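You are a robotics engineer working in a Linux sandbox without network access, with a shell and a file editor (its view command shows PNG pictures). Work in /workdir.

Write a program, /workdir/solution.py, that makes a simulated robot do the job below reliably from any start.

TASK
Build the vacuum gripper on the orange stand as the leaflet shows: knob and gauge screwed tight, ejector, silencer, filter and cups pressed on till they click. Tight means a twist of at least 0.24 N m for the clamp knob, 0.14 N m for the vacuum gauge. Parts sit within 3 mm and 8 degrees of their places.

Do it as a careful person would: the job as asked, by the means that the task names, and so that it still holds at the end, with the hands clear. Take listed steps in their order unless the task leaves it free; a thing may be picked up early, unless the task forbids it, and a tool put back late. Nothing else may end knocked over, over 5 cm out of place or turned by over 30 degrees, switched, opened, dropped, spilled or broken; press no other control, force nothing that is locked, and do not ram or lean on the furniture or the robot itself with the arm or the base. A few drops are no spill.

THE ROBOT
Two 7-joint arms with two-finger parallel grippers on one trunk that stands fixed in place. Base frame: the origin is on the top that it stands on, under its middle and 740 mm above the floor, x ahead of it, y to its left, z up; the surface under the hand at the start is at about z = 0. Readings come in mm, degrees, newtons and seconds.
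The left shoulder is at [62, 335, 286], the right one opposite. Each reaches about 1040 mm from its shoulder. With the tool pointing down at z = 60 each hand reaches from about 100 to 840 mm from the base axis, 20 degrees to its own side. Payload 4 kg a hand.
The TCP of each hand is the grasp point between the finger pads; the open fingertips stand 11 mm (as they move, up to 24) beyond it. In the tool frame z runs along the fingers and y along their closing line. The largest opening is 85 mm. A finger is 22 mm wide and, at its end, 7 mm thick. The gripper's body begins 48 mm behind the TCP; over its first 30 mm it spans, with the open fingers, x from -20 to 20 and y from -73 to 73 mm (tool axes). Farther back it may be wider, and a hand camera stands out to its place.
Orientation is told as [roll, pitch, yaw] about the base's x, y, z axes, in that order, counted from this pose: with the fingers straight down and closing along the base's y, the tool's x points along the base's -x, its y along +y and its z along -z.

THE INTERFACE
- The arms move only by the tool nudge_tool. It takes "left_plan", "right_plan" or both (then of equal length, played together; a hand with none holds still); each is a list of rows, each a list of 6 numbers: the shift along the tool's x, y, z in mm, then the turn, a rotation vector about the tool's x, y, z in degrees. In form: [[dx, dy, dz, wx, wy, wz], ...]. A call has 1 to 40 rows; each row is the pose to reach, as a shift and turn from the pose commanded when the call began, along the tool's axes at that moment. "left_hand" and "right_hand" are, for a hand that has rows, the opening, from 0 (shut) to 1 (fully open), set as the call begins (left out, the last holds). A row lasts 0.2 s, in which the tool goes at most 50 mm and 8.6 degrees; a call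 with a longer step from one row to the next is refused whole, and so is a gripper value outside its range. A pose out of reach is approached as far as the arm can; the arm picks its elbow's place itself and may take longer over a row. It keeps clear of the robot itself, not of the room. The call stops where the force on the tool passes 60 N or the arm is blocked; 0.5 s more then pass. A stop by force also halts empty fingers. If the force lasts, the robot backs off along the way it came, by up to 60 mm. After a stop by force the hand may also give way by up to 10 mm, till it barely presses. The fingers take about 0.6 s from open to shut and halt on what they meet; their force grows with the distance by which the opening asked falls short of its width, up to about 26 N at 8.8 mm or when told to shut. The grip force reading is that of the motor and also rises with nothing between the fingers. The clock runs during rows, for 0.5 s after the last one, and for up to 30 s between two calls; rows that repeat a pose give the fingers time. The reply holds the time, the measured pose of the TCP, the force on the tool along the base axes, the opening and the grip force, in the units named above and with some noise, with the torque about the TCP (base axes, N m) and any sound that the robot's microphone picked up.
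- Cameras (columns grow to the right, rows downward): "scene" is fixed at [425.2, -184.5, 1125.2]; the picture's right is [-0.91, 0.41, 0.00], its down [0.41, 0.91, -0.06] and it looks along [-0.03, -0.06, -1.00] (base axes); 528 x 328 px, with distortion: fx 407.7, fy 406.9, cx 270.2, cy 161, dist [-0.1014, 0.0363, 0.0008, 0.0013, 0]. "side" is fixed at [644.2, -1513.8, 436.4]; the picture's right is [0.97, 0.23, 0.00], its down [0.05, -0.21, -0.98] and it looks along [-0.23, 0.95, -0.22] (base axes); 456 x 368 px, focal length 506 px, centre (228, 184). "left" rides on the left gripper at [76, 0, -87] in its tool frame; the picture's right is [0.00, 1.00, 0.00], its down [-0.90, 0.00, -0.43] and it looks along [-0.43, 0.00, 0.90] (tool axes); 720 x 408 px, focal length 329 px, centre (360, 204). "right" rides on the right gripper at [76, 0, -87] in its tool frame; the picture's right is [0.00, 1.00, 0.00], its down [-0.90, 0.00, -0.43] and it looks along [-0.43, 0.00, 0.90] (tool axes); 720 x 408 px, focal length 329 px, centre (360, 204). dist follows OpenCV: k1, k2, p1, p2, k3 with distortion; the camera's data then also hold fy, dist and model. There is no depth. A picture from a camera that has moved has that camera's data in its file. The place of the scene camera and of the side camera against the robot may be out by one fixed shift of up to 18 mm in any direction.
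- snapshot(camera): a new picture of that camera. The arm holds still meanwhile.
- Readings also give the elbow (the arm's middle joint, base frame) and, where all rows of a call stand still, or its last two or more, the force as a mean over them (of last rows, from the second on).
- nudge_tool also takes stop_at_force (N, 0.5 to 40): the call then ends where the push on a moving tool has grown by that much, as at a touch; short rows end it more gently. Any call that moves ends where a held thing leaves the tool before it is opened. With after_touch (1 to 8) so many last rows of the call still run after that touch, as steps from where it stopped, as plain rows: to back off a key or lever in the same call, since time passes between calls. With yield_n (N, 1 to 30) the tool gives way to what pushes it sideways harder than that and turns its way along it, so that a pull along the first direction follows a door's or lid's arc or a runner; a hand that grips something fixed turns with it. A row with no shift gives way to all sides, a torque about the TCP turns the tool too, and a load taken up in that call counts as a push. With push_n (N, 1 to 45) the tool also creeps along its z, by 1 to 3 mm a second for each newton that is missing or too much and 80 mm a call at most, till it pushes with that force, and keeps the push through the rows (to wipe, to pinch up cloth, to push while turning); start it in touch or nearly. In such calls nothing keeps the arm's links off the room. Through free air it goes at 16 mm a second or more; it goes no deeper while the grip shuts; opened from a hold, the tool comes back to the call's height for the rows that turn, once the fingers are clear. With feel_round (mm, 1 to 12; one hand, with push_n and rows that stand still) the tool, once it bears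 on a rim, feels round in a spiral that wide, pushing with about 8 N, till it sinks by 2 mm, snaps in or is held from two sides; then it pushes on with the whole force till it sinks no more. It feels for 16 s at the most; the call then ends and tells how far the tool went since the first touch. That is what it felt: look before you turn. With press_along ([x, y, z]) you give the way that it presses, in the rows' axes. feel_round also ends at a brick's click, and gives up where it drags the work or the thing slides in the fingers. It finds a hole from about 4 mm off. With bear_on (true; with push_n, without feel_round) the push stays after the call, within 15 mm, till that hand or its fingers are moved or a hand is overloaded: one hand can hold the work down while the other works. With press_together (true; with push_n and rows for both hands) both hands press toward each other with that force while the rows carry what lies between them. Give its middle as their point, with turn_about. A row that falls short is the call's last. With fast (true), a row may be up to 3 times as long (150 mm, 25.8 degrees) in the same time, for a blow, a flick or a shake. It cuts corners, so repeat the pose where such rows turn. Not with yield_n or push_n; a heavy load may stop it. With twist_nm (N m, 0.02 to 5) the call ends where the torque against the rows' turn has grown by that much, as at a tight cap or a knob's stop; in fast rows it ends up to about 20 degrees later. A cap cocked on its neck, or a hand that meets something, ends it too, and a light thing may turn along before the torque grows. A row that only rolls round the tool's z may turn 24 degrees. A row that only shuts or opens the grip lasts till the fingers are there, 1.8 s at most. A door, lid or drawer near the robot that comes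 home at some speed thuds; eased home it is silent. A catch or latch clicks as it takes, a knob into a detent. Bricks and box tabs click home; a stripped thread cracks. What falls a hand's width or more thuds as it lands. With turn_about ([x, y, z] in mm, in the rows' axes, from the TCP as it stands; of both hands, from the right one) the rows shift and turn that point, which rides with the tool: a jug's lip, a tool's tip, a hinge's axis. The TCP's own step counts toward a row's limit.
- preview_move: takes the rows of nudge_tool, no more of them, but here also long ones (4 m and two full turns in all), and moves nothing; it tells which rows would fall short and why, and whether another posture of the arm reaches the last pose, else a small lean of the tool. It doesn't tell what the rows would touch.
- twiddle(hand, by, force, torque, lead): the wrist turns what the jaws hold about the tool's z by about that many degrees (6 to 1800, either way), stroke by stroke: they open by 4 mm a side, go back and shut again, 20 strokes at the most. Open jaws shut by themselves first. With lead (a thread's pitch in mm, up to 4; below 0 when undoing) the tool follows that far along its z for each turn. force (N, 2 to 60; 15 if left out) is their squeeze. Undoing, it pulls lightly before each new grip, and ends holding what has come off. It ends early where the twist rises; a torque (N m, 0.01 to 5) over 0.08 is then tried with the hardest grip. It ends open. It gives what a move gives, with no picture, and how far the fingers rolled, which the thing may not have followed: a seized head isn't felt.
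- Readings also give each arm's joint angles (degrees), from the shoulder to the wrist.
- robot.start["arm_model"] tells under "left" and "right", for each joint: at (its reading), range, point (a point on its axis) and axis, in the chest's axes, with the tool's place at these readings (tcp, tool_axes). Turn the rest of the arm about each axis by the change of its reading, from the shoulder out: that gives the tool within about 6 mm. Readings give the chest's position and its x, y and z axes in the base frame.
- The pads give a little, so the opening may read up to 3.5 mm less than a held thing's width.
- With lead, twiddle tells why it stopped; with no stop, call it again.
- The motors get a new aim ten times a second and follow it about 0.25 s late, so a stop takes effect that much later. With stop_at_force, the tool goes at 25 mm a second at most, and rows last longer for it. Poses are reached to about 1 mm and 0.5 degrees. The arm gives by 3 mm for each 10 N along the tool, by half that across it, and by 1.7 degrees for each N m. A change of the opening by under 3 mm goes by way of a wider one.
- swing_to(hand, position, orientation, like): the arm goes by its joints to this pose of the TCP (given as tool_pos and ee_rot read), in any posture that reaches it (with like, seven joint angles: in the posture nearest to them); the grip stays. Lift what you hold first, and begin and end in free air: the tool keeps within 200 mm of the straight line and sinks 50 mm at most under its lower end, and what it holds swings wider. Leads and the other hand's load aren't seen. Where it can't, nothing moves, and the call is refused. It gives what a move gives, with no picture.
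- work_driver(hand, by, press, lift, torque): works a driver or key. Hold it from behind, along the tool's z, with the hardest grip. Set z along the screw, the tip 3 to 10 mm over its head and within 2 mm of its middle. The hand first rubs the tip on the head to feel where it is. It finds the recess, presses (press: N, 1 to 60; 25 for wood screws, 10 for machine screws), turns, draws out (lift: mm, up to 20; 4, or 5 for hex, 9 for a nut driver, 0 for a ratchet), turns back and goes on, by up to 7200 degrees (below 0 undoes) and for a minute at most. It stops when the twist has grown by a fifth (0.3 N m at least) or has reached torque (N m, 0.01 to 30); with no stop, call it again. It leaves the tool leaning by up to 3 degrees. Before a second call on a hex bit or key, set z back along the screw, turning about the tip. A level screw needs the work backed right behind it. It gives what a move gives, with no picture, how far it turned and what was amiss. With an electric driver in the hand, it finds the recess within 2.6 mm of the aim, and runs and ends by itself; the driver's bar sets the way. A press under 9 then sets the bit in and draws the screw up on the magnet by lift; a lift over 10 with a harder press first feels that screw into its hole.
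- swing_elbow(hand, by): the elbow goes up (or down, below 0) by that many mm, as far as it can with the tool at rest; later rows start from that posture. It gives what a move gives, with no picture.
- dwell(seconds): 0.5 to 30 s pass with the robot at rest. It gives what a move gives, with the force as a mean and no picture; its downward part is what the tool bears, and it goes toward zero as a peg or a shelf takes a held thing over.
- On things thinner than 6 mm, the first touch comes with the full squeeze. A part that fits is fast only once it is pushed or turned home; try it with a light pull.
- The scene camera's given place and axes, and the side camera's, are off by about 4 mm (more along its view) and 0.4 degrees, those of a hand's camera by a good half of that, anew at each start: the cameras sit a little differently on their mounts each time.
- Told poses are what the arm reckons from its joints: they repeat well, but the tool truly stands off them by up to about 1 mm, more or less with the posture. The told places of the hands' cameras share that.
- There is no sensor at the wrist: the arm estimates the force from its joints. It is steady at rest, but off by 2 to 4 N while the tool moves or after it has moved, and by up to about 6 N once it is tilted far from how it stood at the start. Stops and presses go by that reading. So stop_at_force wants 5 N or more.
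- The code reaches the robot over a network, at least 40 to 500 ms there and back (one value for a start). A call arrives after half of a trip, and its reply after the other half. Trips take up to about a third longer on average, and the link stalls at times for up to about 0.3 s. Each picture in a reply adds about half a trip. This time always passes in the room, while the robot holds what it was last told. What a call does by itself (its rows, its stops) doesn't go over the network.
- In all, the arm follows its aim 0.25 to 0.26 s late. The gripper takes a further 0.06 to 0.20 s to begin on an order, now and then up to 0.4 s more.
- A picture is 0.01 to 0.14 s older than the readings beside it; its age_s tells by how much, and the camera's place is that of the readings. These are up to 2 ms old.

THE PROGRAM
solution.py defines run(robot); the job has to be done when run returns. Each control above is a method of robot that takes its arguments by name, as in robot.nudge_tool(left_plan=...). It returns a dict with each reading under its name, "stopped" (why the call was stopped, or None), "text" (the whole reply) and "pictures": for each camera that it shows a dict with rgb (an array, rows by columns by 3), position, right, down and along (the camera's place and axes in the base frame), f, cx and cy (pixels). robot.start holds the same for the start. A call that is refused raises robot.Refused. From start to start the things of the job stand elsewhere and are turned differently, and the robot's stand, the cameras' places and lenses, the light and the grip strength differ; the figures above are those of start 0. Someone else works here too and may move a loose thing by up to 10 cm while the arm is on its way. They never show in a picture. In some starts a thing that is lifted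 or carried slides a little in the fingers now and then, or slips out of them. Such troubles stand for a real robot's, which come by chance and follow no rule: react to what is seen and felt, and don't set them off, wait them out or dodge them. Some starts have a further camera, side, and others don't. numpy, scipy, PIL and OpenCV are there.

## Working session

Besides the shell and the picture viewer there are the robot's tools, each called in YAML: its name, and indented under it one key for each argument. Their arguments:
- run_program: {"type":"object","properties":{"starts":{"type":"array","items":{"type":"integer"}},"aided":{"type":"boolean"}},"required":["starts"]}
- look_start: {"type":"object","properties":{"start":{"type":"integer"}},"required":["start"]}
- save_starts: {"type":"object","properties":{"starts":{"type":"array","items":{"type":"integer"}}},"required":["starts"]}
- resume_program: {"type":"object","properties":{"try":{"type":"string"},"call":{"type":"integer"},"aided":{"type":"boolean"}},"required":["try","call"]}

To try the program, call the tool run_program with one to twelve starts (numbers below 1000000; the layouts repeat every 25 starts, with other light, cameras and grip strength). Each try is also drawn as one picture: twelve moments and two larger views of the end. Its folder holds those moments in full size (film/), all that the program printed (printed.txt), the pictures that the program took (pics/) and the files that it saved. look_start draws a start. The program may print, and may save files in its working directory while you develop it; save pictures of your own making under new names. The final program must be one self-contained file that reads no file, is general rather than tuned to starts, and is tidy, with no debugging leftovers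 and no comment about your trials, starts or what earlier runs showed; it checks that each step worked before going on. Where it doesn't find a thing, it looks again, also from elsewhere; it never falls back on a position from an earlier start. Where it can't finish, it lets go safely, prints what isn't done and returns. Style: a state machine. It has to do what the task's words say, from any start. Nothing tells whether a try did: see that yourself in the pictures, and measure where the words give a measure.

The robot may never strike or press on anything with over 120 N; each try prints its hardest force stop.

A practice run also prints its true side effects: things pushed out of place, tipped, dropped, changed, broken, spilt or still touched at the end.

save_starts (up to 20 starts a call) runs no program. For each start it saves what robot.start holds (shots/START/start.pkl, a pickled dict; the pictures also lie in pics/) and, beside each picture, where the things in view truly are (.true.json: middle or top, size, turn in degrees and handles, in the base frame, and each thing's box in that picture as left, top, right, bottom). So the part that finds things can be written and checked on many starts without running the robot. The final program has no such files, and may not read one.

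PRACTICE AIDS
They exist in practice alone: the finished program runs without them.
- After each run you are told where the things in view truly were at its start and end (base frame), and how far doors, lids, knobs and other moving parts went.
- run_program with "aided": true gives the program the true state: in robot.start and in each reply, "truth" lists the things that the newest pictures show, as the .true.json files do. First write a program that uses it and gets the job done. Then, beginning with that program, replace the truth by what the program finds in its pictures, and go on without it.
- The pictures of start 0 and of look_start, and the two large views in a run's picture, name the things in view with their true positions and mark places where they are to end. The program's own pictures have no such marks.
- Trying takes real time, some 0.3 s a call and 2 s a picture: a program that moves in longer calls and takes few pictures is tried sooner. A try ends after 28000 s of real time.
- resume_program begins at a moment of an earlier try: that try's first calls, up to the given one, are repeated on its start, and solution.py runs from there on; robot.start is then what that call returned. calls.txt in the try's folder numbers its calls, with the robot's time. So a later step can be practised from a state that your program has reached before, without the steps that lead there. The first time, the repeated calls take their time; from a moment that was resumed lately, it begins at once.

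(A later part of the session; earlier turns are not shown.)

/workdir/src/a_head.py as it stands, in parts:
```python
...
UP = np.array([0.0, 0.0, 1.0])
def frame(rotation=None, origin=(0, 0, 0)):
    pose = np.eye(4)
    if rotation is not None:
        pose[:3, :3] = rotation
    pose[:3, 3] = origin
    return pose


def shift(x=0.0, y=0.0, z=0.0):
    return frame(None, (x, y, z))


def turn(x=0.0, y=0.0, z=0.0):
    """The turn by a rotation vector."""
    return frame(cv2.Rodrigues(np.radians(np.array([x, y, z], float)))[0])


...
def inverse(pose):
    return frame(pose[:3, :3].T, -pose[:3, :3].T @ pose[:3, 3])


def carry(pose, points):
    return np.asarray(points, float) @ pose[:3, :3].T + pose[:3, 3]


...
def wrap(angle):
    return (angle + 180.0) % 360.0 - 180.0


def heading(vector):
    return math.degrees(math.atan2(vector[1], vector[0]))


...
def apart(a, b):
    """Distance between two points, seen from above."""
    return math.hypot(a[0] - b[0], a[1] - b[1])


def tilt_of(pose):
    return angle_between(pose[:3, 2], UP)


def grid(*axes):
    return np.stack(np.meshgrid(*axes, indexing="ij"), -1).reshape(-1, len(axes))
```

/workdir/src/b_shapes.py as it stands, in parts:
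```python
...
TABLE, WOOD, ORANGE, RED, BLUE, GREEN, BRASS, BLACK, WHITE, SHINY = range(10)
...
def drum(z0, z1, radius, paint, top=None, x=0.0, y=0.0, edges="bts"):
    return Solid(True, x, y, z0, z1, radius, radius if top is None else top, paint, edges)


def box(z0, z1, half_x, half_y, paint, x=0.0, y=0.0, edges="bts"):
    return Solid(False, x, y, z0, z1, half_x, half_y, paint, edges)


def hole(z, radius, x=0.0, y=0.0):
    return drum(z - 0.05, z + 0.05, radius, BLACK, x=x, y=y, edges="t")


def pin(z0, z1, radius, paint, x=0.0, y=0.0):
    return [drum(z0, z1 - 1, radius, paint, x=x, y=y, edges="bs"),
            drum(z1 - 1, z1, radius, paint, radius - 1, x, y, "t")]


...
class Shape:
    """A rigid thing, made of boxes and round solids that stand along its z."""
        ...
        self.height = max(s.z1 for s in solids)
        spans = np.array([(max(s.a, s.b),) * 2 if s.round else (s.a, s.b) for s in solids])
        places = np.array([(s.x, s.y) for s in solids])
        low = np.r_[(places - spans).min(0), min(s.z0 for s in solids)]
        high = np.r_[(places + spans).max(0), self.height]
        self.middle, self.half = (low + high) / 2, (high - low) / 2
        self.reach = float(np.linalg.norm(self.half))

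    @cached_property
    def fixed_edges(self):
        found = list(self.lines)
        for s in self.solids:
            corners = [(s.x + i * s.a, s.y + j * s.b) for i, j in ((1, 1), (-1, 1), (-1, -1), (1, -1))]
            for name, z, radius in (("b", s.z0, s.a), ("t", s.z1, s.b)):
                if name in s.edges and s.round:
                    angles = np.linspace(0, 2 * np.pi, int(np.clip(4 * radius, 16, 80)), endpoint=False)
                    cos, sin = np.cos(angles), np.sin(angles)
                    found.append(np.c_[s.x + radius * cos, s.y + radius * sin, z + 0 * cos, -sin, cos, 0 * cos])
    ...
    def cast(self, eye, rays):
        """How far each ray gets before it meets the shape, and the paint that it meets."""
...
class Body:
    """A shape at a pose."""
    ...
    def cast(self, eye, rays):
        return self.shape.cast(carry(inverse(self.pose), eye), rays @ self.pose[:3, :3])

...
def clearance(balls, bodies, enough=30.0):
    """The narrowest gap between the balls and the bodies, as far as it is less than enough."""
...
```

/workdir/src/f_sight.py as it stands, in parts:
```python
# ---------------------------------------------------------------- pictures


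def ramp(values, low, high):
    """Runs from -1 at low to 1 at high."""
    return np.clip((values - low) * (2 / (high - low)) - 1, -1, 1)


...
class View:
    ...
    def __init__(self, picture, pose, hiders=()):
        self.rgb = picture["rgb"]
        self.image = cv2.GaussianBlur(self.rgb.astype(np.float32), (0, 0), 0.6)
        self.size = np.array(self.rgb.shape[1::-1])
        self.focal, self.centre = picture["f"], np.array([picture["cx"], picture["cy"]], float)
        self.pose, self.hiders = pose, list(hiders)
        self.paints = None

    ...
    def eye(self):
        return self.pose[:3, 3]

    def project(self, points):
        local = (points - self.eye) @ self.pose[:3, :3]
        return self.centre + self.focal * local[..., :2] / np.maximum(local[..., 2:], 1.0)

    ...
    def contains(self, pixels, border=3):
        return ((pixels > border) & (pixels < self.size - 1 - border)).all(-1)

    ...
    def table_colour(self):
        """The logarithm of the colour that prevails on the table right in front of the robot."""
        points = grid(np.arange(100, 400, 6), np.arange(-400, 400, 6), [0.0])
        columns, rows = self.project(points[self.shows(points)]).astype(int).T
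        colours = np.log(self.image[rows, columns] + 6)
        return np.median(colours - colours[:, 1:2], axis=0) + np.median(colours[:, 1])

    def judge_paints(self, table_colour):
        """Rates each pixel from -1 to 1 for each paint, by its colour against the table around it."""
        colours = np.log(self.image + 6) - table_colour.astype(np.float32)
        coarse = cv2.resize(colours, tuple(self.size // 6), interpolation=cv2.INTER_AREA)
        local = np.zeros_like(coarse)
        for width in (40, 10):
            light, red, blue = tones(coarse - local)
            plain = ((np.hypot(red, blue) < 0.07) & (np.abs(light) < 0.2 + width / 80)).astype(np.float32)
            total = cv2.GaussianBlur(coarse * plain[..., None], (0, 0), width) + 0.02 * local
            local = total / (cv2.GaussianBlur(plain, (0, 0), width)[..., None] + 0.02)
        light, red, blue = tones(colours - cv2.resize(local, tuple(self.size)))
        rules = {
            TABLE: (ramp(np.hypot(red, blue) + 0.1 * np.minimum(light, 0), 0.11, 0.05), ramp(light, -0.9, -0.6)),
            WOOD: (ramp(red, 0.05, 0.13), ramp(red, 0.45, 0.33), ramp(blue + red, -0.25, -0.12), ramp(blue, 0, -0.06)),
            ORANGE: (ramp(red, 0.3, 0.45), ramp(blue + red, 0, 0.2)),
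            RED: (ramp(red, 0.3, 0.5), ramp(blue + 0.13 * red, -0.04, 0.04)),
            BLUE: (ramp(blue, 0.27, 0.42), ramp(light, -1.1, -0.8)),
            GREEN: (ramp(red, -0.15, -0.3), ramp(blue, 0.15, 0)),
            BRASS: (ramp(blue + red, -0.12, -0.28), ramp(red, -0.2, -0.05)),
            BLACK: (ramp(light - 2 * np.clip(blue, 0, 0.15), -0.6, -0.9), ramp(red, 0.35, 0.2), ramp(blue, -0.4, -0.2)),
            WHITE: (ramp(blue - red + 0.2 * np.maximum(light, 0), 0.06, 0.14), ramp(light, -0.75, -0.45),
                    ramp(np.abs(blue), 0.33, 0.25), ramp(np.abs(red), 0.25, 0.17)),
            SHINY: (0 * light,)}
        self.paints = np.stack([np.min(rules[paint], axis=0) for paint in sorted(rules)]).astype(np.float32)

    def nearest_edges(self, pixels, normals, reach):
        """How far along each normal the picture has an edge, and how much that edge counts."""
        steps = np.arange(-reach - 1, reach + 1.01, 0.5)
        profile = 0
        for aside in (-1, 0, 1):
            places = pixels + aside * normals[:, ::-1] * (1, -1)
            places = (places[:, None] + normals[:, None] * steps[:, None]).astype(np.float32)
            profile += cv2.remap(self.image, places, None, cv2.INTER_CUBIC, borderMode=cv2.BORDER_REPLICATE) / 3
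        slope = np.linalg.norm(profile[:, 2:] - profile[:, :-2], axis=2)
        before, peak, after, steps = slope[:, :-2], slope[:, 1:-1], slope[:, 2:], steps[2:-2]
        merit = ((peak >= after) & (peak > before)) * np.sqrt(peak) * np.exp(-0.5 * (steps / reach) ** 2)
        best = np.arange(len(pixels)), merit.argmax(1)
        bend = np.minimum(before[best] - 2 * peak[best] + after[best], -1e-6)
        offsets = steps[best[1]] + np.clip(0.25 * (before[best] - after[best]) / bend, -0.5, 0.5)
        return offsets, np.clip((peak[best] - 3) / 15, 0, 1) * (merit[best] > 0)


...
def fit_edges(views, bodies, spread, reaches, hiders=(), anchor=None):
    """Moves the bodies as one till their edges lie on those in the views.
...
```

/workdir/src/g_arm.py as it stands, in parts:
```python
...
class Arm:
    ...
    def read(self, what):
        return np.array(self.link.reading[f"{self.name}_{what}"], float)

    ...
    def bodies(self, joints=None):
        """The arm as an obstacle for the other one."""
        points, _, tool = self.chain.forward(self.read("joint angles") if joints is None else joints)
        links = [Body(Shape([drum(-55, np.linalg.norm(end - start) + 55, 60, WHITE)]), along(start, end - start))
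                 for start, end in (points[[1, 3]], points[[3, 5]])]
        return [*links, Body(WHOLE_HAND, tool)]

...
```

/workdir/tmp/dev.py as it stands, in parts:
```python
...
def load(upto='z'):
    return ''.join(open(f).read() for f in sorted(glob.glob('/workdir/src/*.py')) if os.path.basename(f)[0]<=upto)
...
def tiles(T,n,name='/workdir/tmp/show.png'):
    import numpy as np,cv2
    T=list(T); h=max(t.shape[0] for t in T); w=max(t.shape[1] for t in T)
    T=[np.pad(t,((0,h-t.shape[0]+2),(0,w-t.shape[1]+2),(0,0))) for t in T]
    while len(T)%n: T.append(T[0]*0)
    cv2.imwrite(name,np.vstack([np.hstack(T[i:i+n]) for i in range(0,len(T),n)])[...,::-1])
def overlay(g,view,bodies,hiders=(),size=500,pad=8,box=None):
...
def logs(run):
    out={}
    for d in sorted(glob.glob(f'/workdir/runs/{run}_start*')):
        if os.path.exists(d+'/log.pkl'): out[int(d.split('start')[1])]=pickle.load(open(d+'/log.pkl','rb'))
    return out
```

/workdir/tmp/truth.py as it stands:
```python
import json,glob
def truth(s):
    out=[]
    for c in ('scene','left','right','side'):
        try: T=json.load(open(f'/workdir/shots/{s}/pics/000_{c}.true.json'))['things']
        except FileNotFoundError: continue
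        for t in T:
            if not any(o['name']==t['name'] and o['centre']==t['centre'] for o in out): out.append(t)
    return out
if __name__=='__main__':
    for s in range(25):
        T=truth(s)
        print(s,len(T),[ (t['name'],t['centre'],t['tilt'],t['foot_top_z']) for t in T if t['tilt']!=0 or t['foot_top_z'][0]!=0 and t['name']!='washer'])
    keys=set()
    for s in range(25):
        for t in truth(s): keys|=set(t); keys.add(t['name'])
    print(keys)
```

View /workdir/tmp/show.png

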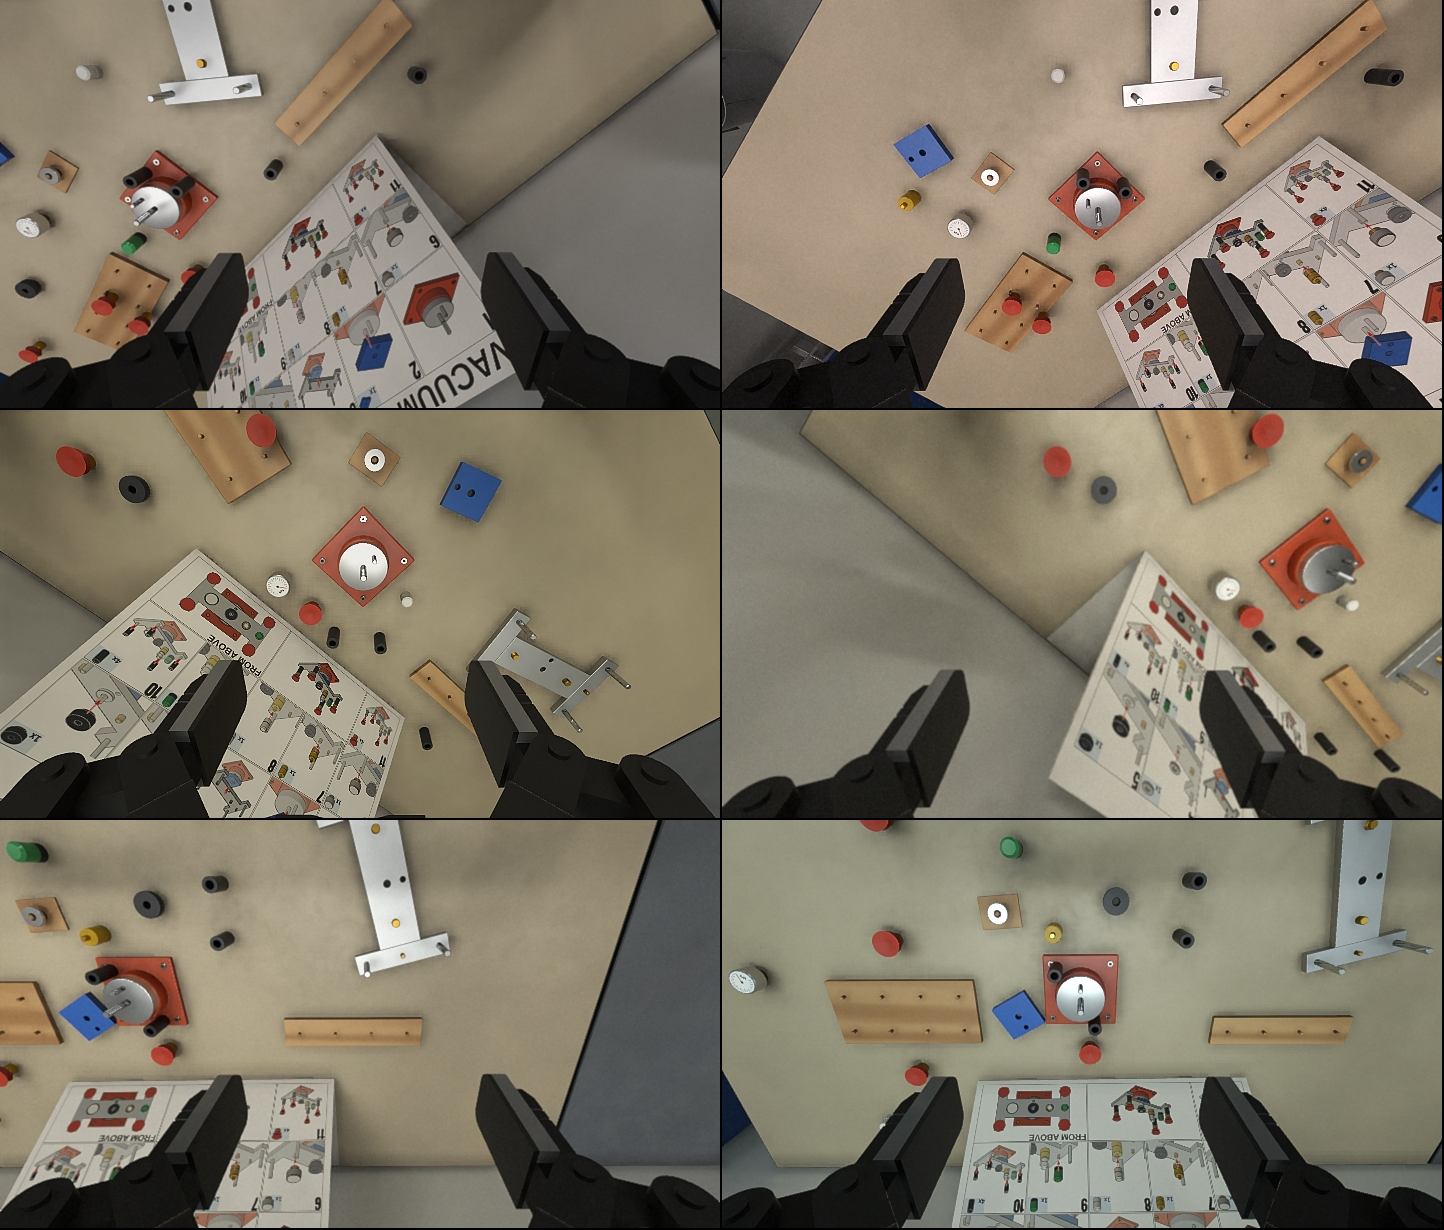

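```bash
cd /workdir; cat > src/c_kit.py <<'E'
# ---------------------------------------------------------------- the kit


@dataclass(frozen=True, eq=False)
class Kind:
    """A sort of thing on the table: how it looks and how it is taken. Heights count from its bottom."""
    name: str
    shape: Shape
    marks: tuple           # paints that give it away, each with a height and a radius
    sides: int = 0         # how many turns leave its outline as it is; 0 if it is round
    width: float = 0.0     # between the fingers
    tip: float = 0.0       # height of the fingertips in a straight grasp
    band: tuple = ()       # heights between which it is that wide
    tilts: tuple = (0,)    # how it may come to rest


STEMS = [(i * 88.0, j * 48.0) for i in (1, -1) for j in (1, -1)]
GAUGE_AT, EJECTOR_AT, FILTER_AT, PIN_AT = 58.0, -46.0, -88.0, -19.0
LEANING, LYING, INVERTED = 20, 90, 180


def tray_shape(half_width, rows):
    pegs = [drum(9, 17, 2.4, WOOD, x=x, y=y, edges="") for x in (-78, -26, 26, 78) for y in rows]
    return Shape([box(0, 9, 99.5, half_width, WOOD, edges="t"), *pegs])


STAND = Kind("stand", Shape(
    [box(0, 8, 49.8, 49.8, ORANGE), drum(8, 28, 34, ORANGE, edges="b"), drum(28, 40, 31.4, SHINY),
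     *pin(40, 81, 4, SHINY), *pin(40, 61, 3, SHINY, y=PIN_AT)]), ((ORANGE, 8, 50),), sides=4)
WIDE_TRAY = Kind("wide tray", tray_shape(47.5, (-26, 26)), ((WOOD, 9, 55),), sides=2)
NARROW_TRAY = Kind("narrow tray", tray_shape(21.5, (0,)), ((WOOD, 9, 25),), sides=2)
REST = Kind("washer rest", Shape(
    [box(0, 4, 24.8, 19.8, WOOD, edges="t"), drum(4, 13, 7, WOOD, edges=""), drum(13, 19, 3.4, WOOD, edges="t")]),
    ((WOOD, 4, 24),), sides=2)

PLATE = Kind("adapter plate", Shape(
    [box(0, 12, 27, 27, BLUE), hole(12, 4.6), hole(12, 3.6, y=PIN_AT)]),
    ((BLUE, 12, 27),), sides=4, width=54, tip=2, band=(0, 12))
FRAME = Kind("gripper frame", Shape(
    [box(0, 12, 74.8, 26, WHITE, edges="t"), box(0, 12, 12.8, 60.6, WHITE, x=87.6, edges="t"),
     box(0, 12, 12.8, 60.6, WHITE, x=-87.6, edges="t"), hole(12, 4.6), hole(12, 3.6, y=PIN_AT),
     *pin(12, 20.7, 4.9, BRASS, x=GAUGE_AT), *pin(12, 21, 4.9, BRASS, x=EJECTOR_AT),
     *pin(12, 21, 2.9, BRASS, x=FILTER_AT), *(s for x, y in STEMS for s in pin(12, 58, 4, SHINY, x, y))]),
    ((WHITE, 12, 30),), sides=2, width=52, tip=1.5, band=(0, 12))
WASHER = Kind("washer", Shape(
    [drum(0, 4, 11.9, WHITE), hole(4, 4.6), hole(0, 4.6)]),
    ((WHITE, 17, 12), (WHITE, 4, 12)), width=24, tip=0.6, band=(0, 4))
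KNOB = Kind("clamp knob", Shape(
    [drum(0, 5, 12, BLACK), drum(5, 16, 15.8, BLACK), hole(16, 4.6), hole(0, 4.6)]),
    ((BLACK, 12, 16),), width=32, tip=5, band=(5, 16), tilts=(0, LYING, INVERTED))
GAUGE = Kind("vacuum gauge", Shape(
    [drum(0, 10.7, 9.6, BRASS), drum(10.7, 25.7, 16.4, SHINY), drum(25.7, 27, 16.4, WHITE, 15, edges="t"),
     hole(0, 5.3)]),
    ((WHITE, 27, 15), (BRASS, 22, 9)), width=33, tip=11, band=(11, 25.5), tilts=(0, 58, LYING, INVERTED))
EJECTOR = Kind("ejector", Shape(
    [drum(0, 25, 10.9, BRASS), *pin(25, 34, 3.2, BRASS), hole(0, 5.3)]),
    ((BRASS, 18, 12),), width=22, tip=6, band=(0, 25), tilts=(0, LEANING, LYING))
SILENCER = Kind("silencer", Shape(
    [drum(0, 22, 8, WHITE), drum(22, 24, 8, WHITE, 6, edges="t"), hole(0, 3.6)]),
    ((WHITE, 21, 8),), width=16, tip=5, band=(0, 22), tilts=(0, LYING, INVERTED))
FILTER = Kind("air filter", Shape(
    [drum(0, 10.3, 10.4, BLACK), drum(10.3, 28.7, 10.4, GREEN, edges="ts"),
     drum(28.7, 32, 10.4, GREEN, 7.5, edges="t")]),
    ((GREEN, 20, 11),), width=21, tip=10, band=(0, 28.5), tilts=(0, LEANING, LYING, INVERTED))
SLEEVE = Kind("stem sleeve", Shape(
    [drum(0, 36, 8.9, BLACK), hole(36, 4.6), hole(0, 4.6)]),
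    ((BLACK, 18, 11),), width=18, tip=16, band=(0, 36), tilts=(0, LEANING, LYING))
CUP = Kind("suction cup", Shape(
    [drum(0, 11, 8.9, BRASS, edges="bs"), drum(11, 15.8, 9, RED, 13.9, edges="t"),
     drum(15.8, 19.5, 13.9, RED, 9, edges=""), drum(19.5, 27, 9, RED, 16.1, edges="t"), hole(0, 4.4)]),
    ((RED, 22, 15),), width=32, tip=8, band=(22, 27), tilts=(0, LEANING, 75, INVERTED))


class Joint(Enum):
    LAID = auto()
    SCREWED = auto()
    PRESSED = auto()


@dataclass(frozen=True, eq=False)
class Step:
    """One step of the leaflet. Its place is told in the axes of the stand or of the frame."""
    kind: Kind
    base: Kind
    place: tuple        # of the part's bottom, once it is home
    top: float          # height of the pin that it goes over
    joint: Joint = Joint.LAID
    twist: float = 0.0  # N m to tighten it with


LEAFLET = [
    Step(PLATE, STAND, (0, 0, 40), 81),
    Step(FRAME, STAND, (0, 0, 52), 81),
    Step(WASHER, STAND, (0, 0, 64), 81),
    Step(KNOB, STAND, (0, 0, 68), 81, Joint.SCREWED, 0.33),
    Step(GAUGE, FRAME, (GAUGE_AT, 0, 12), 21, Joint.SCREWED, 0.2),
    Step(EJECTOR, FRAME, (EJECTOR_AT, 0, 12), 21, Joint.PRESSED),
    Step(SILENCER, FRAME, (EJECTOR_AT, 0, 38), 46, Joint.PRESSED),
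    Step(FILTER, FRAME, (FILTER_AT, 0, 12), 21, Joint.PRESSED),
    *(Step(SLEEVE, FRAME, (x, y, 12), 58) for x, y in STEMS),
    *(Step(CUP, FRAME, (x, y, 48), 58, Joint.PRESSED) for x, y in STEMS)]


@dataclass(eq=False)
class Thing(Body):
    """A body that is known for what it is."""
    kind: Kind = None
    quality: float = 1.0

    @classmethod
    def at(cls, kind, pose, quality=1.0):
        return cls(kind.shape, pose, kind, quality)


E
python3 - <<'E'
p='/workdir/src/b_shapes.py'; s=open(p).read()
s=s.replace('''    @cached_property
    def balls(self):''','''    def depth_along(self, direction):
        """How far the shape reaches from its origin in that direction."""
        x, y, z = direction
        return max(s.x * x + s.y * y + height * z + (radius * math.hypot(x, y) if s.round else s.a * abs(x) + s.b * abs(y))
                   for s in self.solids for height, radius in ((s.z0, s.a), (s.z1, s.b)))

    @cached_property
    def balls(self):''')
open(p,'w').write(s)
p='/workdir/src/f_sight.py'; s=open(p).read()
s=s.replace('''    def nearest_edges(self''','''    def window(self, body, margin=0.0):
        """The corners of a box of pixels round the body."""
        corners = body.shape.middle + (body.shape.half + margin) * grid(*[(-1, 1)] * 3)
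        pixels = self.project(carry(body.pose, corners))
        return pixels.min(0), pixels.max(0)

    def expect(self, bodies):
        """Notes for every other pixel how far off these bodies or the hiders are, and their paint."""
        self.cover = np.full(self.size[::-1] // 2, np.inf, np.float32)
        self.ground = np.full(self.size[::-1] // 2, TABLE, np.uint8)
        for body in [*self.hiders, *bodies]:
            self.expect_also(body)

    def expect_also(self, body):
        low, high = (np.clip(corner / 2 + edge, 0, self.size // 2).astype(int)
                     for corner, edge in zip(self.window(body), (0, 1)))
        columns, rows = grid(np.arange(low[0], high[0]), np.arange(low[1], high[1])).T
        depth, paint = body.cast(self.eye, self.rays(2 * np.c_[columns, rows] + 0.5))
        first = depth < self.cover[rows, columns]
        self.cover[rows[first], columns[first]], self.ground[rows[first], columns[first]] = depth[first], paint[first]

    def gains(self, pixels, paint, depth):
        """How much better than the expected paints the pixels fit this one, and the most that they could."""
        columns, rows = np.moveaxis(np.clip(pixels + 0.5, 0, self.size - 1).astype(int), -1, 0)
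        ground = self.ground[rows // 2, columns // 2]
        counts = self.contains(pixels, 1) & (self.cover[rows // 2, columns // 2] > depth) & (ground != paint)
        gain = (self.paints[paint, rows, columns] - self.paints[ground, rows, columns]) / 2
        return gain * counts, np.where((ground == SHINY) | (paint == SHINY), 0.5, 1.0) * counts

    def rate(self, body, offsets, samples):
        """For each offset of the body: gain and weight of its own pixels, then of those round it."""
        sums = np.zeros((len(offsets), 4))
        low, high = self.window(body, RING)
        distance = np.linalg.norm(body.middle - self.eye)
        if (high < 0).any() or (low > self.size).any() or (high - low).max() > 3 * self.size[0]:
            return sums
        step = max(1.0, math.sqrt(np.prod(high - low)) / samples)
        axes = [np.arange(a, b, step) for a, b in zip(low.round(), high)]
        pixels = grid(*axes)
        rays = self.rays(pixels)
        depth, paint = body.cast(self.eye, rays)
        weight = np.where(paint == SHINY, 0.4, 1.0)
        white = paint == WHITE
        if white.any():
            facing_up = body.distance(self.eye + rays[white] * depth[white, None] + 0.5 * UP) / 0.5
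            weight[white] = np.clip(2 * facing_up - 0.4, 0.1, 1)
        width = 2 * max(1, round(RING * self.focal / distance / step)) + 1
        spread = cv2.dilate(paint.astype(np.uint8).reshape(len(axes[0]), -1), np.ones((width, width), np.uint8)).ravel()
        moves = self.project(body.middle + offsets)[:, None] - self.project(body.middle)
        own, ring = paint > 0, (paint == 0) & (spread > 0)
        gain, most = self.gains(pixels[own] + moves, paint[own], depth[own] - 1)
        sums[:, 0], sums[:, 1] = gain @ weight[own], most @ weight[own]
        gain, most = self.gains(pixels[ring] + moves, spread[ring], distance - body.shape.half.min())
        sums[:, 2], sums[:, 3] = -gain.sum(1), most.sum(1)
        return sums * step ** 2

    def nearest_edges(self''')
s=s.replace("self.paints = None","self.paints = self.cover = self.ground = None")
s=s.replace("def ramp(","RING = 4.0  # how far round a thing the picture has to show something else\n\n\ndef ramp(",1).replace("pictures\n\n\nRING","pictures\n\nRING")
s=s.replace("ORANGE: (ramp(red, 0.3, 0.45), ramp(blue + red, 0, 0.2)),","ORANGE: (ramp(red, 0.28, 0.42), ramp(blue + red, -0.1, 0.1)),")
open(p,'w').write(s)
E
cat > src/h_find.py <<'E'
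# ---------------------------------------------------------------- finding things

CELL = 3.0
MAP_X, MAP_Y = np.arange(-150, 850, CELL), np.arange(-850, 850, CELL)
GOOD, CERTAIN = 0.5, 0.75

BOARD = Shape([box(0, 305, 210, 0.6, SHINY)])
FOOT = Shape([box(0, 2, 210, 96.5, SHINY, y=96.5, edges="")])
WALL = Shape([box(0, 1500, 1500, 200, SHINY, y=393, edges="")])


def leaflet_bodies(pose):
    """The leaflet, its foot and the wall, from the middle of its bottom edge; y points at the wall."""
    return [Body(BOARD, pose @ turn(x=-30)), Body(FOOT, pose), Body(WALL, pose)]


def find_leaflet(views, stand):
    """The leaflet's pose: that which best parts the table from what stands behind it."""
    eyes, rays, table = [], [], []
    for view in views:
        pixels = grid(*(np.arange(5, size, 9) for size in view.size))
        pixels = pixels[np.isinf(view.cover[pixels[:, 1] // 2, pixels[:, 0] // 2])]
        eyes.append(np.tile(view.eye, (len(pixels), 1)))
        rays.append(view.rays(pixels))
        table.append(view.paints[[TABLE, WOOD]][:, pixels[:, 1], pixels[:, 0]].max(0))
    eyes, rays, table = np.vstack(eyes) - stand.pose[:3, 3], np.vstack(rays), np.concatenate(table)
    floor = eyes - rays * eyes[:, 2:] / rays[:, 2:]
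    lean = turn(x=-30)[:3, :3]

    def merit(yaw, back, asides):
        axes = turn(z=yaw)[:3, :3]
        x, y, _ = (floor @ axes - (0, back, 0)).T
        start, way = (eyes @ axes - (0, back, 0)) @ lean, rays @ axes @ lean
        across, _, height = (start - way * start[:, 1:2] / way[:, 1:2]).T
        across = np.where((way[:, 1] > 0) & (height < 305), across, np.inf)
        hidden = (y > 193) | (y > 0) & ((np.abs(x - asides[:, None]) < 210) | (np.abs(across - asides[:, None]) < 210))
        return -(hidden @ (table + 0.3))

    best = np.array([-90.0, 150.0, 0.0])
    for steps, counts in (((6, 20, 20), (13, 5, 10)), ((2, 6, 6), (3, 3, 3)), ((0.7, 2, 2), (2, 2, 2))):
        yaws, backs, asides = (middle + step * np.arange(-n, n + 1) for middle, step, n in zip(best, steps, counts))
        merits = [merit(yaw, back, asides) for yaw, back in grid(yaws, backs)]
        best = grid(yaws, backs, asides)[np.argmax(merits)]
    return shift(*stand.pose[:2, 3]) @ turn(z=best[0]) @ shift(best[2], best[1])


def spots(views, kind, region):
    """Places within the region where a paint of this kind shows that nothing known accounts for, best first."""
    (x, y), radius = region
    xs, ys = MAP_X[np.abs(MAP_X - x) < radius + 60], MAP_Y[np.abs(MAP_Y - y) < radius + 60]
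    found = []
    for paint, height, size in kind.marks:
        points = grid(xs, ys, [height])
        total, count = np.zeros((2, len(xs), len(ys)))
        for view in views:
            distance = np.linalg.norm(points - view.eye, axis=1)
            gain, most = view.gains(view.project(points), paint, distance - 15)
            total += (np.maximum(gain, 0) / distance ** 3).reshape(total.shape)
            count += ((most > 0) / distance ** 3).reshape(total.shape)
        inner, outer = (cv2.GaussianBlur(total, (0, 0), size * part / CELL)
                        / (cv2.GaussianBlur(count, (0, 0), size * part / CELL) + 1e-10) for part in (0.5, 1.5))
        merit = (inner - 1.3 * outer) * (count > 0)
        width = 2 * int(size / CELL) + 1
        for i, j in np.argwhere((merit > 0.04) & (merit == cv2.dilate(merit, np.ones((width, width), np.uint8)))):
            if apart((xs[i], ys[j]), (x, y)) < radius:
                found.append((merit[i, j], xs[i], ys[j]))
    return [np.array(spot[1:]) for spot in sorted(found, reverse=True)]


def support_height(kind, place, supports):
    """The height of what a thing at this place would stand on."""
    height = 0.0
    for support in supports:
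        x, y, _ = carry(inverse(support.pose), (*place[:2], 0))
        slab = support.shape.solids[0]
        if support.kind is REST and kind is WASHER and math.hypot(x, y) < 12:
            return support.shape.solids[1].z1
        if abs(x) < slab.a and abs(y) < slab.b and kind.width:
            height = max(height, support.pose[2, 3] + slab.z1)
    return height


def resting(kind, place, yaw, tilt, supports):
    """The pose of a thing that rests with its middle over the place. Its x is the side that is uppermost."""
    pose = turn(z=yaw) @ turn(y=-tilt)
    middle = carry(pose, kind.shape.middle)
    height = support_height(kind, place, supports) + kind.shape.depth_along(-pose[2, :3])
    return shift(place[0] - middle[0], place[1] - middle[1], height) @ pose


def qualities(views, body, offsets, samples=24, slack=False):
    """From 0 to 1, how well the views show the body at each of a square of offsets."""
    total = 0
    for view in views:
        sums = view.rate(body, offsets, samples)
        if slack and len(views) > 1:
            side = math.isqrt(len(offsets))
            own = np.pad((sums[:, 0] + sums[:, 2]).reshape(side, side), 1, constant_values=-np.inf)
            steps = grid((0, -1, 1), (0, -1, 1))
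            choice = np.argmax([np.roll(own, -step, (0, 1))[1:-1, 1:-1].ravel() for step in steps], axis=0)
            sums = (sums + 2 * sums[np.arange(len(offsets)) + steps[choice] @ (side, 1)]) / 3
        total = total + sums
    doubt = 10 + 0.05 * total[:, [1, 3]].max()
    own, ring = total[:, 0] / (total[:, 1] + doubt), total[:, 2] / (total[:, 3] + doubt)
    return 1.05 * (0.7 * np.minimum(own, ring) + 0.3 * np.maximum(own, ring))


def best_fit(views, kind, place, tilt, supports):
    """The thing of this kind and tilt that best fits the views near the place."""
    span = 360 / (kind.sides or (2 if kind is SLEEVE and tilt == LYING else 1))
    yaw_step = 0 if not kind.sides and tilt in (0, INVERTED) else 15 if kind.sides else 45 if tilt == LEANING else 30
    yaws = np.arange(0, span, yaw_step or span)
    step, count = max(3.0, kind.shape.reach / 12), 4 if kind.shape.reach < 60 else 6
    for stage in range(3):
        offsets = grid(*[step * np.arange(-count, count + 1)] * 2, [0.0])
        rated = np.array([qualities(views, Body(kind.shape, resting(kind, place, yaw, tilt, supports)), offsets,
                                    slack=stage > 0) for yaw in yaws])
        turned, moved = np.unravel_index(rated.argmax(), rated.shape)
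        place, yaw, quality = place + offsets[moved, :2], yaws[turned], rated.max()
        if quality < 0.2:
            break
        step, count, yaw_step = max(step / 2, 1.0), 2, yaw_step / 2
        yaws = np.unique(yaw + yaw_step * np.arange(-1, 2))
    return Thing.at(kind, resting(kind, place, yaw, tilt, supports), quality - (0.05 if tilt == LEANING else 0.02 * bool(tilt)))


def recognise(views, kind, place, supports):
    """The thing of this kind that best fits the views near the place, however it lies."""
    views = sorted((view for view in views if view.contains(view.project(np.r_[place, 10]), -40)),
                   key=lambda view: np.linalg.norm(view.eye - np.r_[place, 0]))[:4]
    best = Thing.at(kind, shift(*place), -1.0)
    for tilt in kind.tilts if views else ():
        best = max(best, best_fit(views, kind, place, tilt, supports), key=lambda thing: thing.quality)
        if best.quality > 0.85 or best.quality < 0.05:
            break
    return best


def polish(views, thing, hiders):
    """Brings a thing's edges onto those in the views."""
    tilt = tilt_of(thing.pose)
    lean = 8 if 5 < tilt < 45 else 0
    yaw = 6 if thing.kind.sides or 45 < tilt < 135 else 0
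    scale = max(view.focal / np.linalg.norm(view.eye - thing.middle) for view in views)
    move, _ = fit_edges(views, [thing], (3, 3, 0.5 + lean / 3, lean, lean, yaw),
                        (1.5 + 2 * scale, 1.5 + scale, 2, 1.5), hiders, shift(*thing.middle))
    thing.pose = move @ thing.pose
    if thing.kind in (PLATE, FRAME):
        turns = [thing.pose @ turn(z=yaw) for yaw in np.arange(0, 360, 360 / thing.kind.sides)]
        thing.pose = max(turns, key=lambda pose: sum(
            view.rate(Body(thing.shape, pose), np.zeros((1, 3)), 150)[0, 0] for view in views))


def detect(views, wanted, supports, known, region):
    """Finds up to the wanted number of each kind within the region; the views then expect them."""
    candidates = []
    for kind, count in wanted.items():
        tried = []
        for place in spots(views, kind, region)[:count + 5] if count else ():
            if sum(thing.quality > CERTAIN for thing in tried) >= count:
                break
            if all(apart(place, thing.middle) > kind.shape.half[1] or thing.quality < GOOD for thing in tried):
                tried.append(recognise(views, kind, place, supports))
        candidates += tried
    found, wanted = [], dict(wanted)
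    for thing in sorted(candidates, key=lambda thing: -thing.quality):
        if thing.quality > GOOD and wanted[thing.kind] and clearance(thing.balls(), [*known, *found]) > -5:
            polish(views, thing, [*known, *found])
            found.append(thing)
            wanted[thing.kind] -= 1
    for view, thing in itertools.product(views, found):
        view.expect_also(thing)
    return found


E
cat > src/i_world.py <<'E'
# ---------------------------------------------------------------- what is where

EVERYWHERE = ((300.0, 0.0), 850.0)
TABLE_TOP = Body(Shape([box(-400, 0, 2000, 2000, TABLE)]), np.eye(4))
MAST = [Body(Shape([drum(0, 84, 60, SHINY), box(80, 114, 110, 32, SHINY, x=-22)]), np.eye(4)),
        Body(Shape([drum(0, 900, 26, SHINY)]), shift(0, 0, 100) @ turn(y=-18))]
ARM_BASE = Shape([drum(0, 160, 50, SHINY), drum(160, 340, 56, SHINY)])


E
sed -i 's/60, WHITE)\]), along/60, SHINY)]), along/' src/g_arm.py; sed -i 's/BLACK/SHINY/g' src/d_hand.py
cat >> tmp/dev.py <<'E'
class FakeRobot:
    class Refused(Exception): pass
    def __init__(s,start): s.start=start
def mkviews(g,L,cal=2):
    link=g['Link'](FakeRobot(L['start'])); arms={h:g['Arm'](link,h) for h in ('left','right')}; V=[]
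    for h,a in arms.items():
        a.lens=g['calibrate_lens']([L['start']['pictures'][h]]+[e['pic'] for e in L['log'] if e['hand']==h][:cal-1])
    for e in L['log']:
        link.reading=e['reading']; a=arms[e['hand']]; o=arms['left' if e['hand']=='right' else 'right']
        v=a.view(e['pic'],o.bodies()); v.hand=e['hand']
        if a.table_colour is None: a.table_colour=v.table_colour()
        v.judge_paints(a.table_colour); V.append(v)
    return arms,V
E
cat > tmp/t_find.py <<'E'
from dev import *
from truth import truth
exec(load('i')); g=globals(); np.set_printoptions(suppress=True,precision=1)
T=[]
for s,L in logs(sys.argv[1]).items():
    arms,V=mkviews(g,L); t0=time.time()
    room=MAST+[Body(ARM_BASE,shift(*a.chain.shoulder[:2])) for a in arms.values()]
    for v in V: v.expect(room)
    t1=time.time()
    st=detect(V,{STAND:1},[],room,EVERYWHERE); t2=time.time()
    lf=find_leaflet(V,st[0]); t3=time.time()
    rel=inverse(lf)@st[0].pose
    print(s,'stand',st[0].pose[:3,3],round(heading(st[0].pose[:,0]),1),round(st[0].quality,2),'leaflet',lf[:2,3],round(heading(lf[:,0]),1),rel[:2,3],np.diff([t0,t1,t2,t3]))
    room+=leaflet_bodies(lf)
    for v in V: v.expect(room+st)
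    sup=st+detect(V,{WIDE_TRAY:1,NARROW_TRAY:1,REST:1},[],room+st,EVERYWHERE)
    P=detect(V,{PLATE:1,FRAME:1},sup,room+sup,EVERYWHERE)
    P+=detect(V,{WASHER:1,KNOB:1,GAUGE:1,EJECTOR:1,SILENCER:1,FILTER:1,SLEEVE:4,CUP:4},sup,room+sup+P,EVERYWHERE)
    print('  furniture',[(x.kind.name,round(x.quality,2)) for x in sup],round(time.time()-t3,1))
    out=[]
    for x in P:
        t=min((t for t in truth(s%25) if t['name']==x.kind.name),key=lambda t:apart(t['centre'],x.middle))
        out.append(f"{x.kind.name.split()[-1]} {x.quality:.2f} e{np.linalg.norm(t['centre']-x.middle):.1f}"+(f" t{tilt_of(x.pose):.0f}/{t['tilt']}" if abs(tilt_of(x.pose)-t['tilt'])>5 else '')+(f" y{wrap(heading(x.pose[:,0])-t['yaw']):.0f}" if x.kind.sides else ''))
    print('  ',len(P),', '.join(out))
    T+=[overlay(g,v,[*sup,*P,room[-3]],size=720,box=(0,0,720,408)) for v in V[:2]]
tiles(T[:8],2)
E
python3 tmp/t_find.py 013
```

```text
100 stand [ 390.6 -175.7   -0.4] 45.0 0.79 leaflet [453.6 -23.2] -45.3 [  64. -152.] [0.  0.2 0.1]
  furniture [('stand', np.float64(0.79)), ('narrow tray', np.float64(0.9)), ('wide tray', np.float64(0.82)), ('washer rest', np.float64(0.64))] 4.9
   15 frame 0.89 e0.5 y0, plate 0.75 e0.7 y-0, ejector 0.85 e1.4, sleeve 0.80 e0.7, silencer 0.79 e0.4, knob 0.79 e1.2, filter 0.77 e0.8, sleeve 0.77 e345.6 t90/0, washer 0.77 e0.6, sleeve 0.74 e0.3, cup 0.74 e14.3, cup 0.73 e1.3, cup 0.72 e0.8, gauge 0.71 e1.3, sleeve 0.71 e0.6
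104 stand [ 353.  -100.6    0.4] 0.0 0.89 leaflet [511.5 -58.6] -90.7 [  44. -158.] [0.  0.2 0.1]
  furniture [('stand', np.float64(0.89)), ('wide tray', np.float64(0.85)), ('narrow tray', np.float64(0.77)), ('washer rest', np.float64(0.58))] 4.0
   16 plate 0.81 e0.6 y90, frame 0.61 e524.4 y71, knob 0.85 e1.5, ejector 0.83 e0.9, gauge 0.79 e0.9, cup 0.77 e1.1, filter 0.76 e1.5, sleeve 0.76 e1.5, silencer 0.76 e1.7, sleeve 0.75 e1.2, sleeve 0.75 e0.7, cup 0.74 e1.6, cup 0.70 e1.0, sleeve 0.67 e9.9, washer 0.63 e0.9, cup 0.61 e0.9
110 stand [ 351.5 -200.8   -0.9] 0.1 0.76 leaflet [ 507.5 -154.8] -90.0 [  46. -156.] [0.  0.2 0.1]
  furniture [('stand', np.float64(0.76)), ('wide tray', np.float64(0.88)), ('narrow tray', np.float64(0.71)), ('washer rest', np.float64(0.65))] 5.8
   15 frame 0.82 e844.8 y176, plate 0.76 e2.0 y0, ejector 0.81 e1.2, filter 0.79 e1.0, sleeve 0.72 e1.4, cup 0.72 e3.8 t21/0, knob 0.70 e1.1 t180/0, cup 0.69 e1.7, washer 0.69 e371.2, sleeve 0.68 e1.6, cup 0.67 e2.0, cup 0.67 e2.3, silencer 0.65 e723.6 t180/0, gauge 0.54 e749.8 t58/0, sleeve 0.50 e7.0 t16/0
113 stand [320.  105.3   0.3] 45.2 0.89 leaflet [456.2  26.9] -134.7 [  40. -152.] [0.  0.2 0.1]
  furniture [('stand', np.float64(0.89)), ('narrow tray', np.float64(0.85)), ('wide tray', np.float64(0.85)), ('washer rest', np.float64(0.67))] 3.8
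   12 frame 0.87 e2.1 y0, plate 0.75 e1.1 y1, sleeve 0.88 e2.1, gauge 0.82 e1.1, cup 0.79 e1.0, silencer 0.76 e1.7, sleeve 0.76 e1.5, sleeve 0.73 e1.0, knob 0.73 e1.0 t180/0, cup 0.72 e1.2, cup 0.69 e1.2, washer 0.67 e0.8
116 stand [320.2 105.4   0.8] 45.0 0.84 leaflet [473.   57.6] -133.3 [  70. -144.] [0.  0.2 0.1]
  furniture [('stand', np.float64(0.84)), ('wide tray', np.float64(0.87)), ('narrow tray', np.float64(0.86)), ('washer rest', np.float64(0.62))] 5.0
   13 frame 0.93 e1.1 y0, plate 0.73 e1.4 y0, ejector 0.81 e1.0, sleeve 0.78 e4.1, sleeve 0.77 e16.4 t90/0, sleeve 0.74 e1.0, sleeve 0.74 e1.7, cup 0.72 e1.2, cup 0.71 e5.0 t17/0, cup 0.68 e0.8, knob 0.67 e0.9, washer 0.65 e1.4, silencer 0.50 e578.8 t90/0
122 stand [ 352.6 -100.    -1. ] 0.3 0.88 leaflet [502.9 -26.5] -88.7 [  70. -152.] [0.  0.2 0.1]
  furniture [('stand', np.float64(0.88)), ('wide tray', np.float64(0.87)), ('narrow tray', np.float64(0.71)), ('washer rest', np.float64(0.57))] 5.6
   15 frame 0.87 e0.6 y0, plate 0.66 e0.7 y-0, filter 0.85 e1.0, knob 0.83 e1.3, cup 0.80 e1.2, ejector 0.78 e0.8, silencer 0.74 e0.7, cup 0.72 e1.4, cup 0.71 e1.8, cup 0.68 e3.5 t23/0, sleeve 0.68 e0.6, sleeve 0.67 e1.0, sleeve 0.67 e0.7, sleeve 0.67 e0.5, gauge 0.63 e2.4
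```

View /workdir/tmp/show.png

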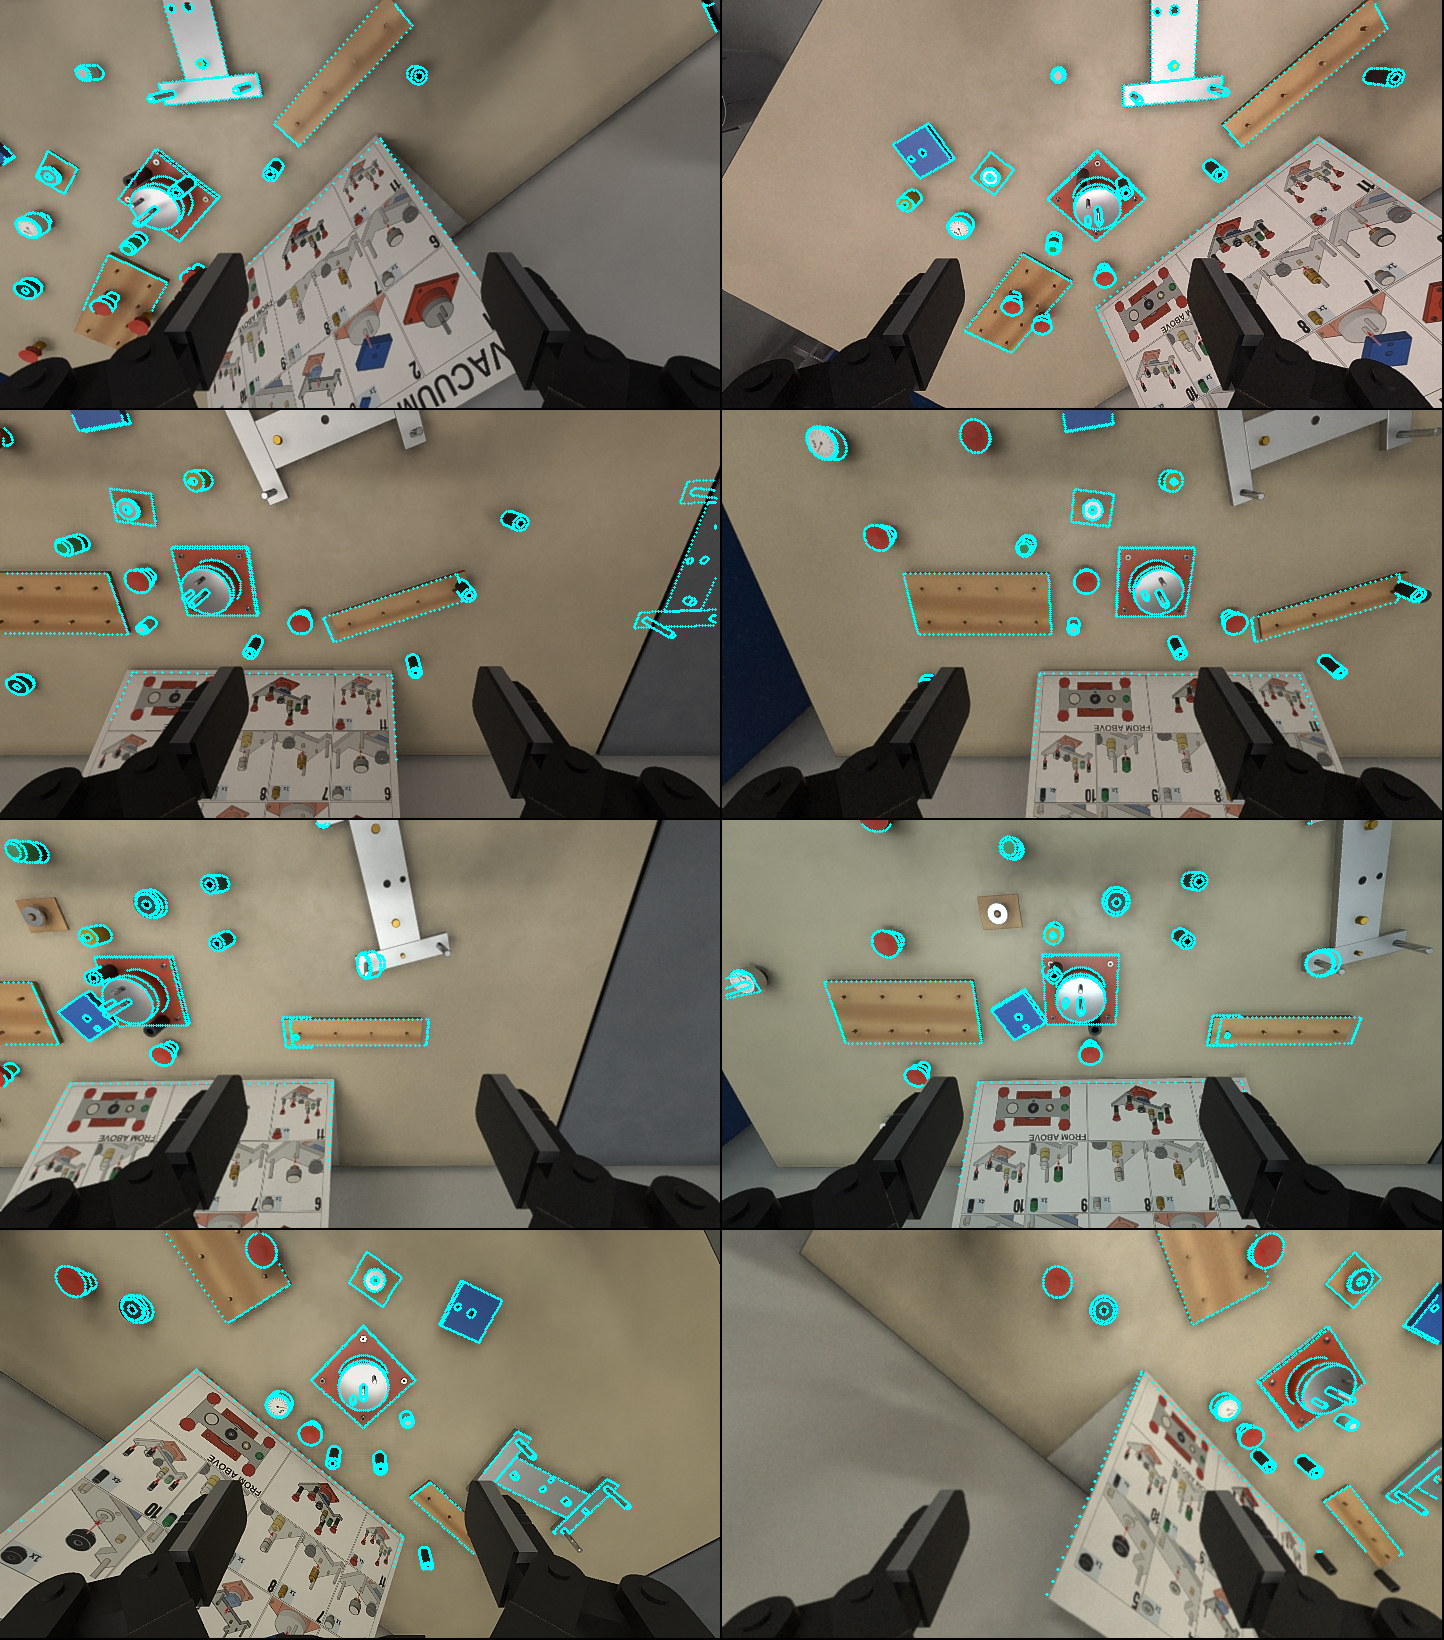

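```bash
cd /workdir; grep -h -E "feel|twiddle" runs/009_start8/printed.txt runs/010_start8/printed.txt runs/011_start8/printed.txt | cut -c1-420 | head -12; grep -n feel tmp/exp*.py | head -5
```

```text
 34 t=77.8 feel       r p=[ 302.6 -149.5   77.1] r=[ 5.0e-01 -1.0e-01 -1.8e+02] F=[-0.2 -2.4  1.1] T=[ 0.19 -0.1   0.17] w=55.0 g=32.6 right joints allow a turn about the tool's z of: [210.0, -290.0] | the right tool went since the first touch: [-0.1, 0.0, -6.0] | stopped in row 3 (right hand): it sank and bears again, or is held from two sides; the commanded pose is now the measured one
 40 t=241.9/36.6 twiddle    l p=[ 302.1 -149.9  101.4] r=[ 0.2 -0.4 89.9] F=[ 0.4  1.4 -0.2] T=[-0.15  0.1  -0.07] w=48.0 g=0.0 fingers rolled: 720.0 | strokes: 6
 41 t=303.4/35.2 twiddle    l p=[ 302.3 -149.6   99. ] r=[ 0.3 -0.4 90.3] F=[ 0.   2.3 -0.4] T=[-0.38 -0.03 -0.24] w=48.0 g=0.0 fingers rolled: 720.0 | strokes: 6
 42 t=320.4/15.5 twiddle    l p=[ 301.8 -150.    99.1] r=[ 0.3  0.4 -2.8] F=[ 0.8  1.4 -0.4] T=[-0.16  0.19 -0.09] w=47.7 g=0.1 fingers rolled: 135.0 | strokes: 3 | stopped: the twist at the wrist rose to the torque asked for
tmp/exp1.py:30:        a.rows([[0]*6]*3,'feel',push_n=12,feel_round=4)
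```

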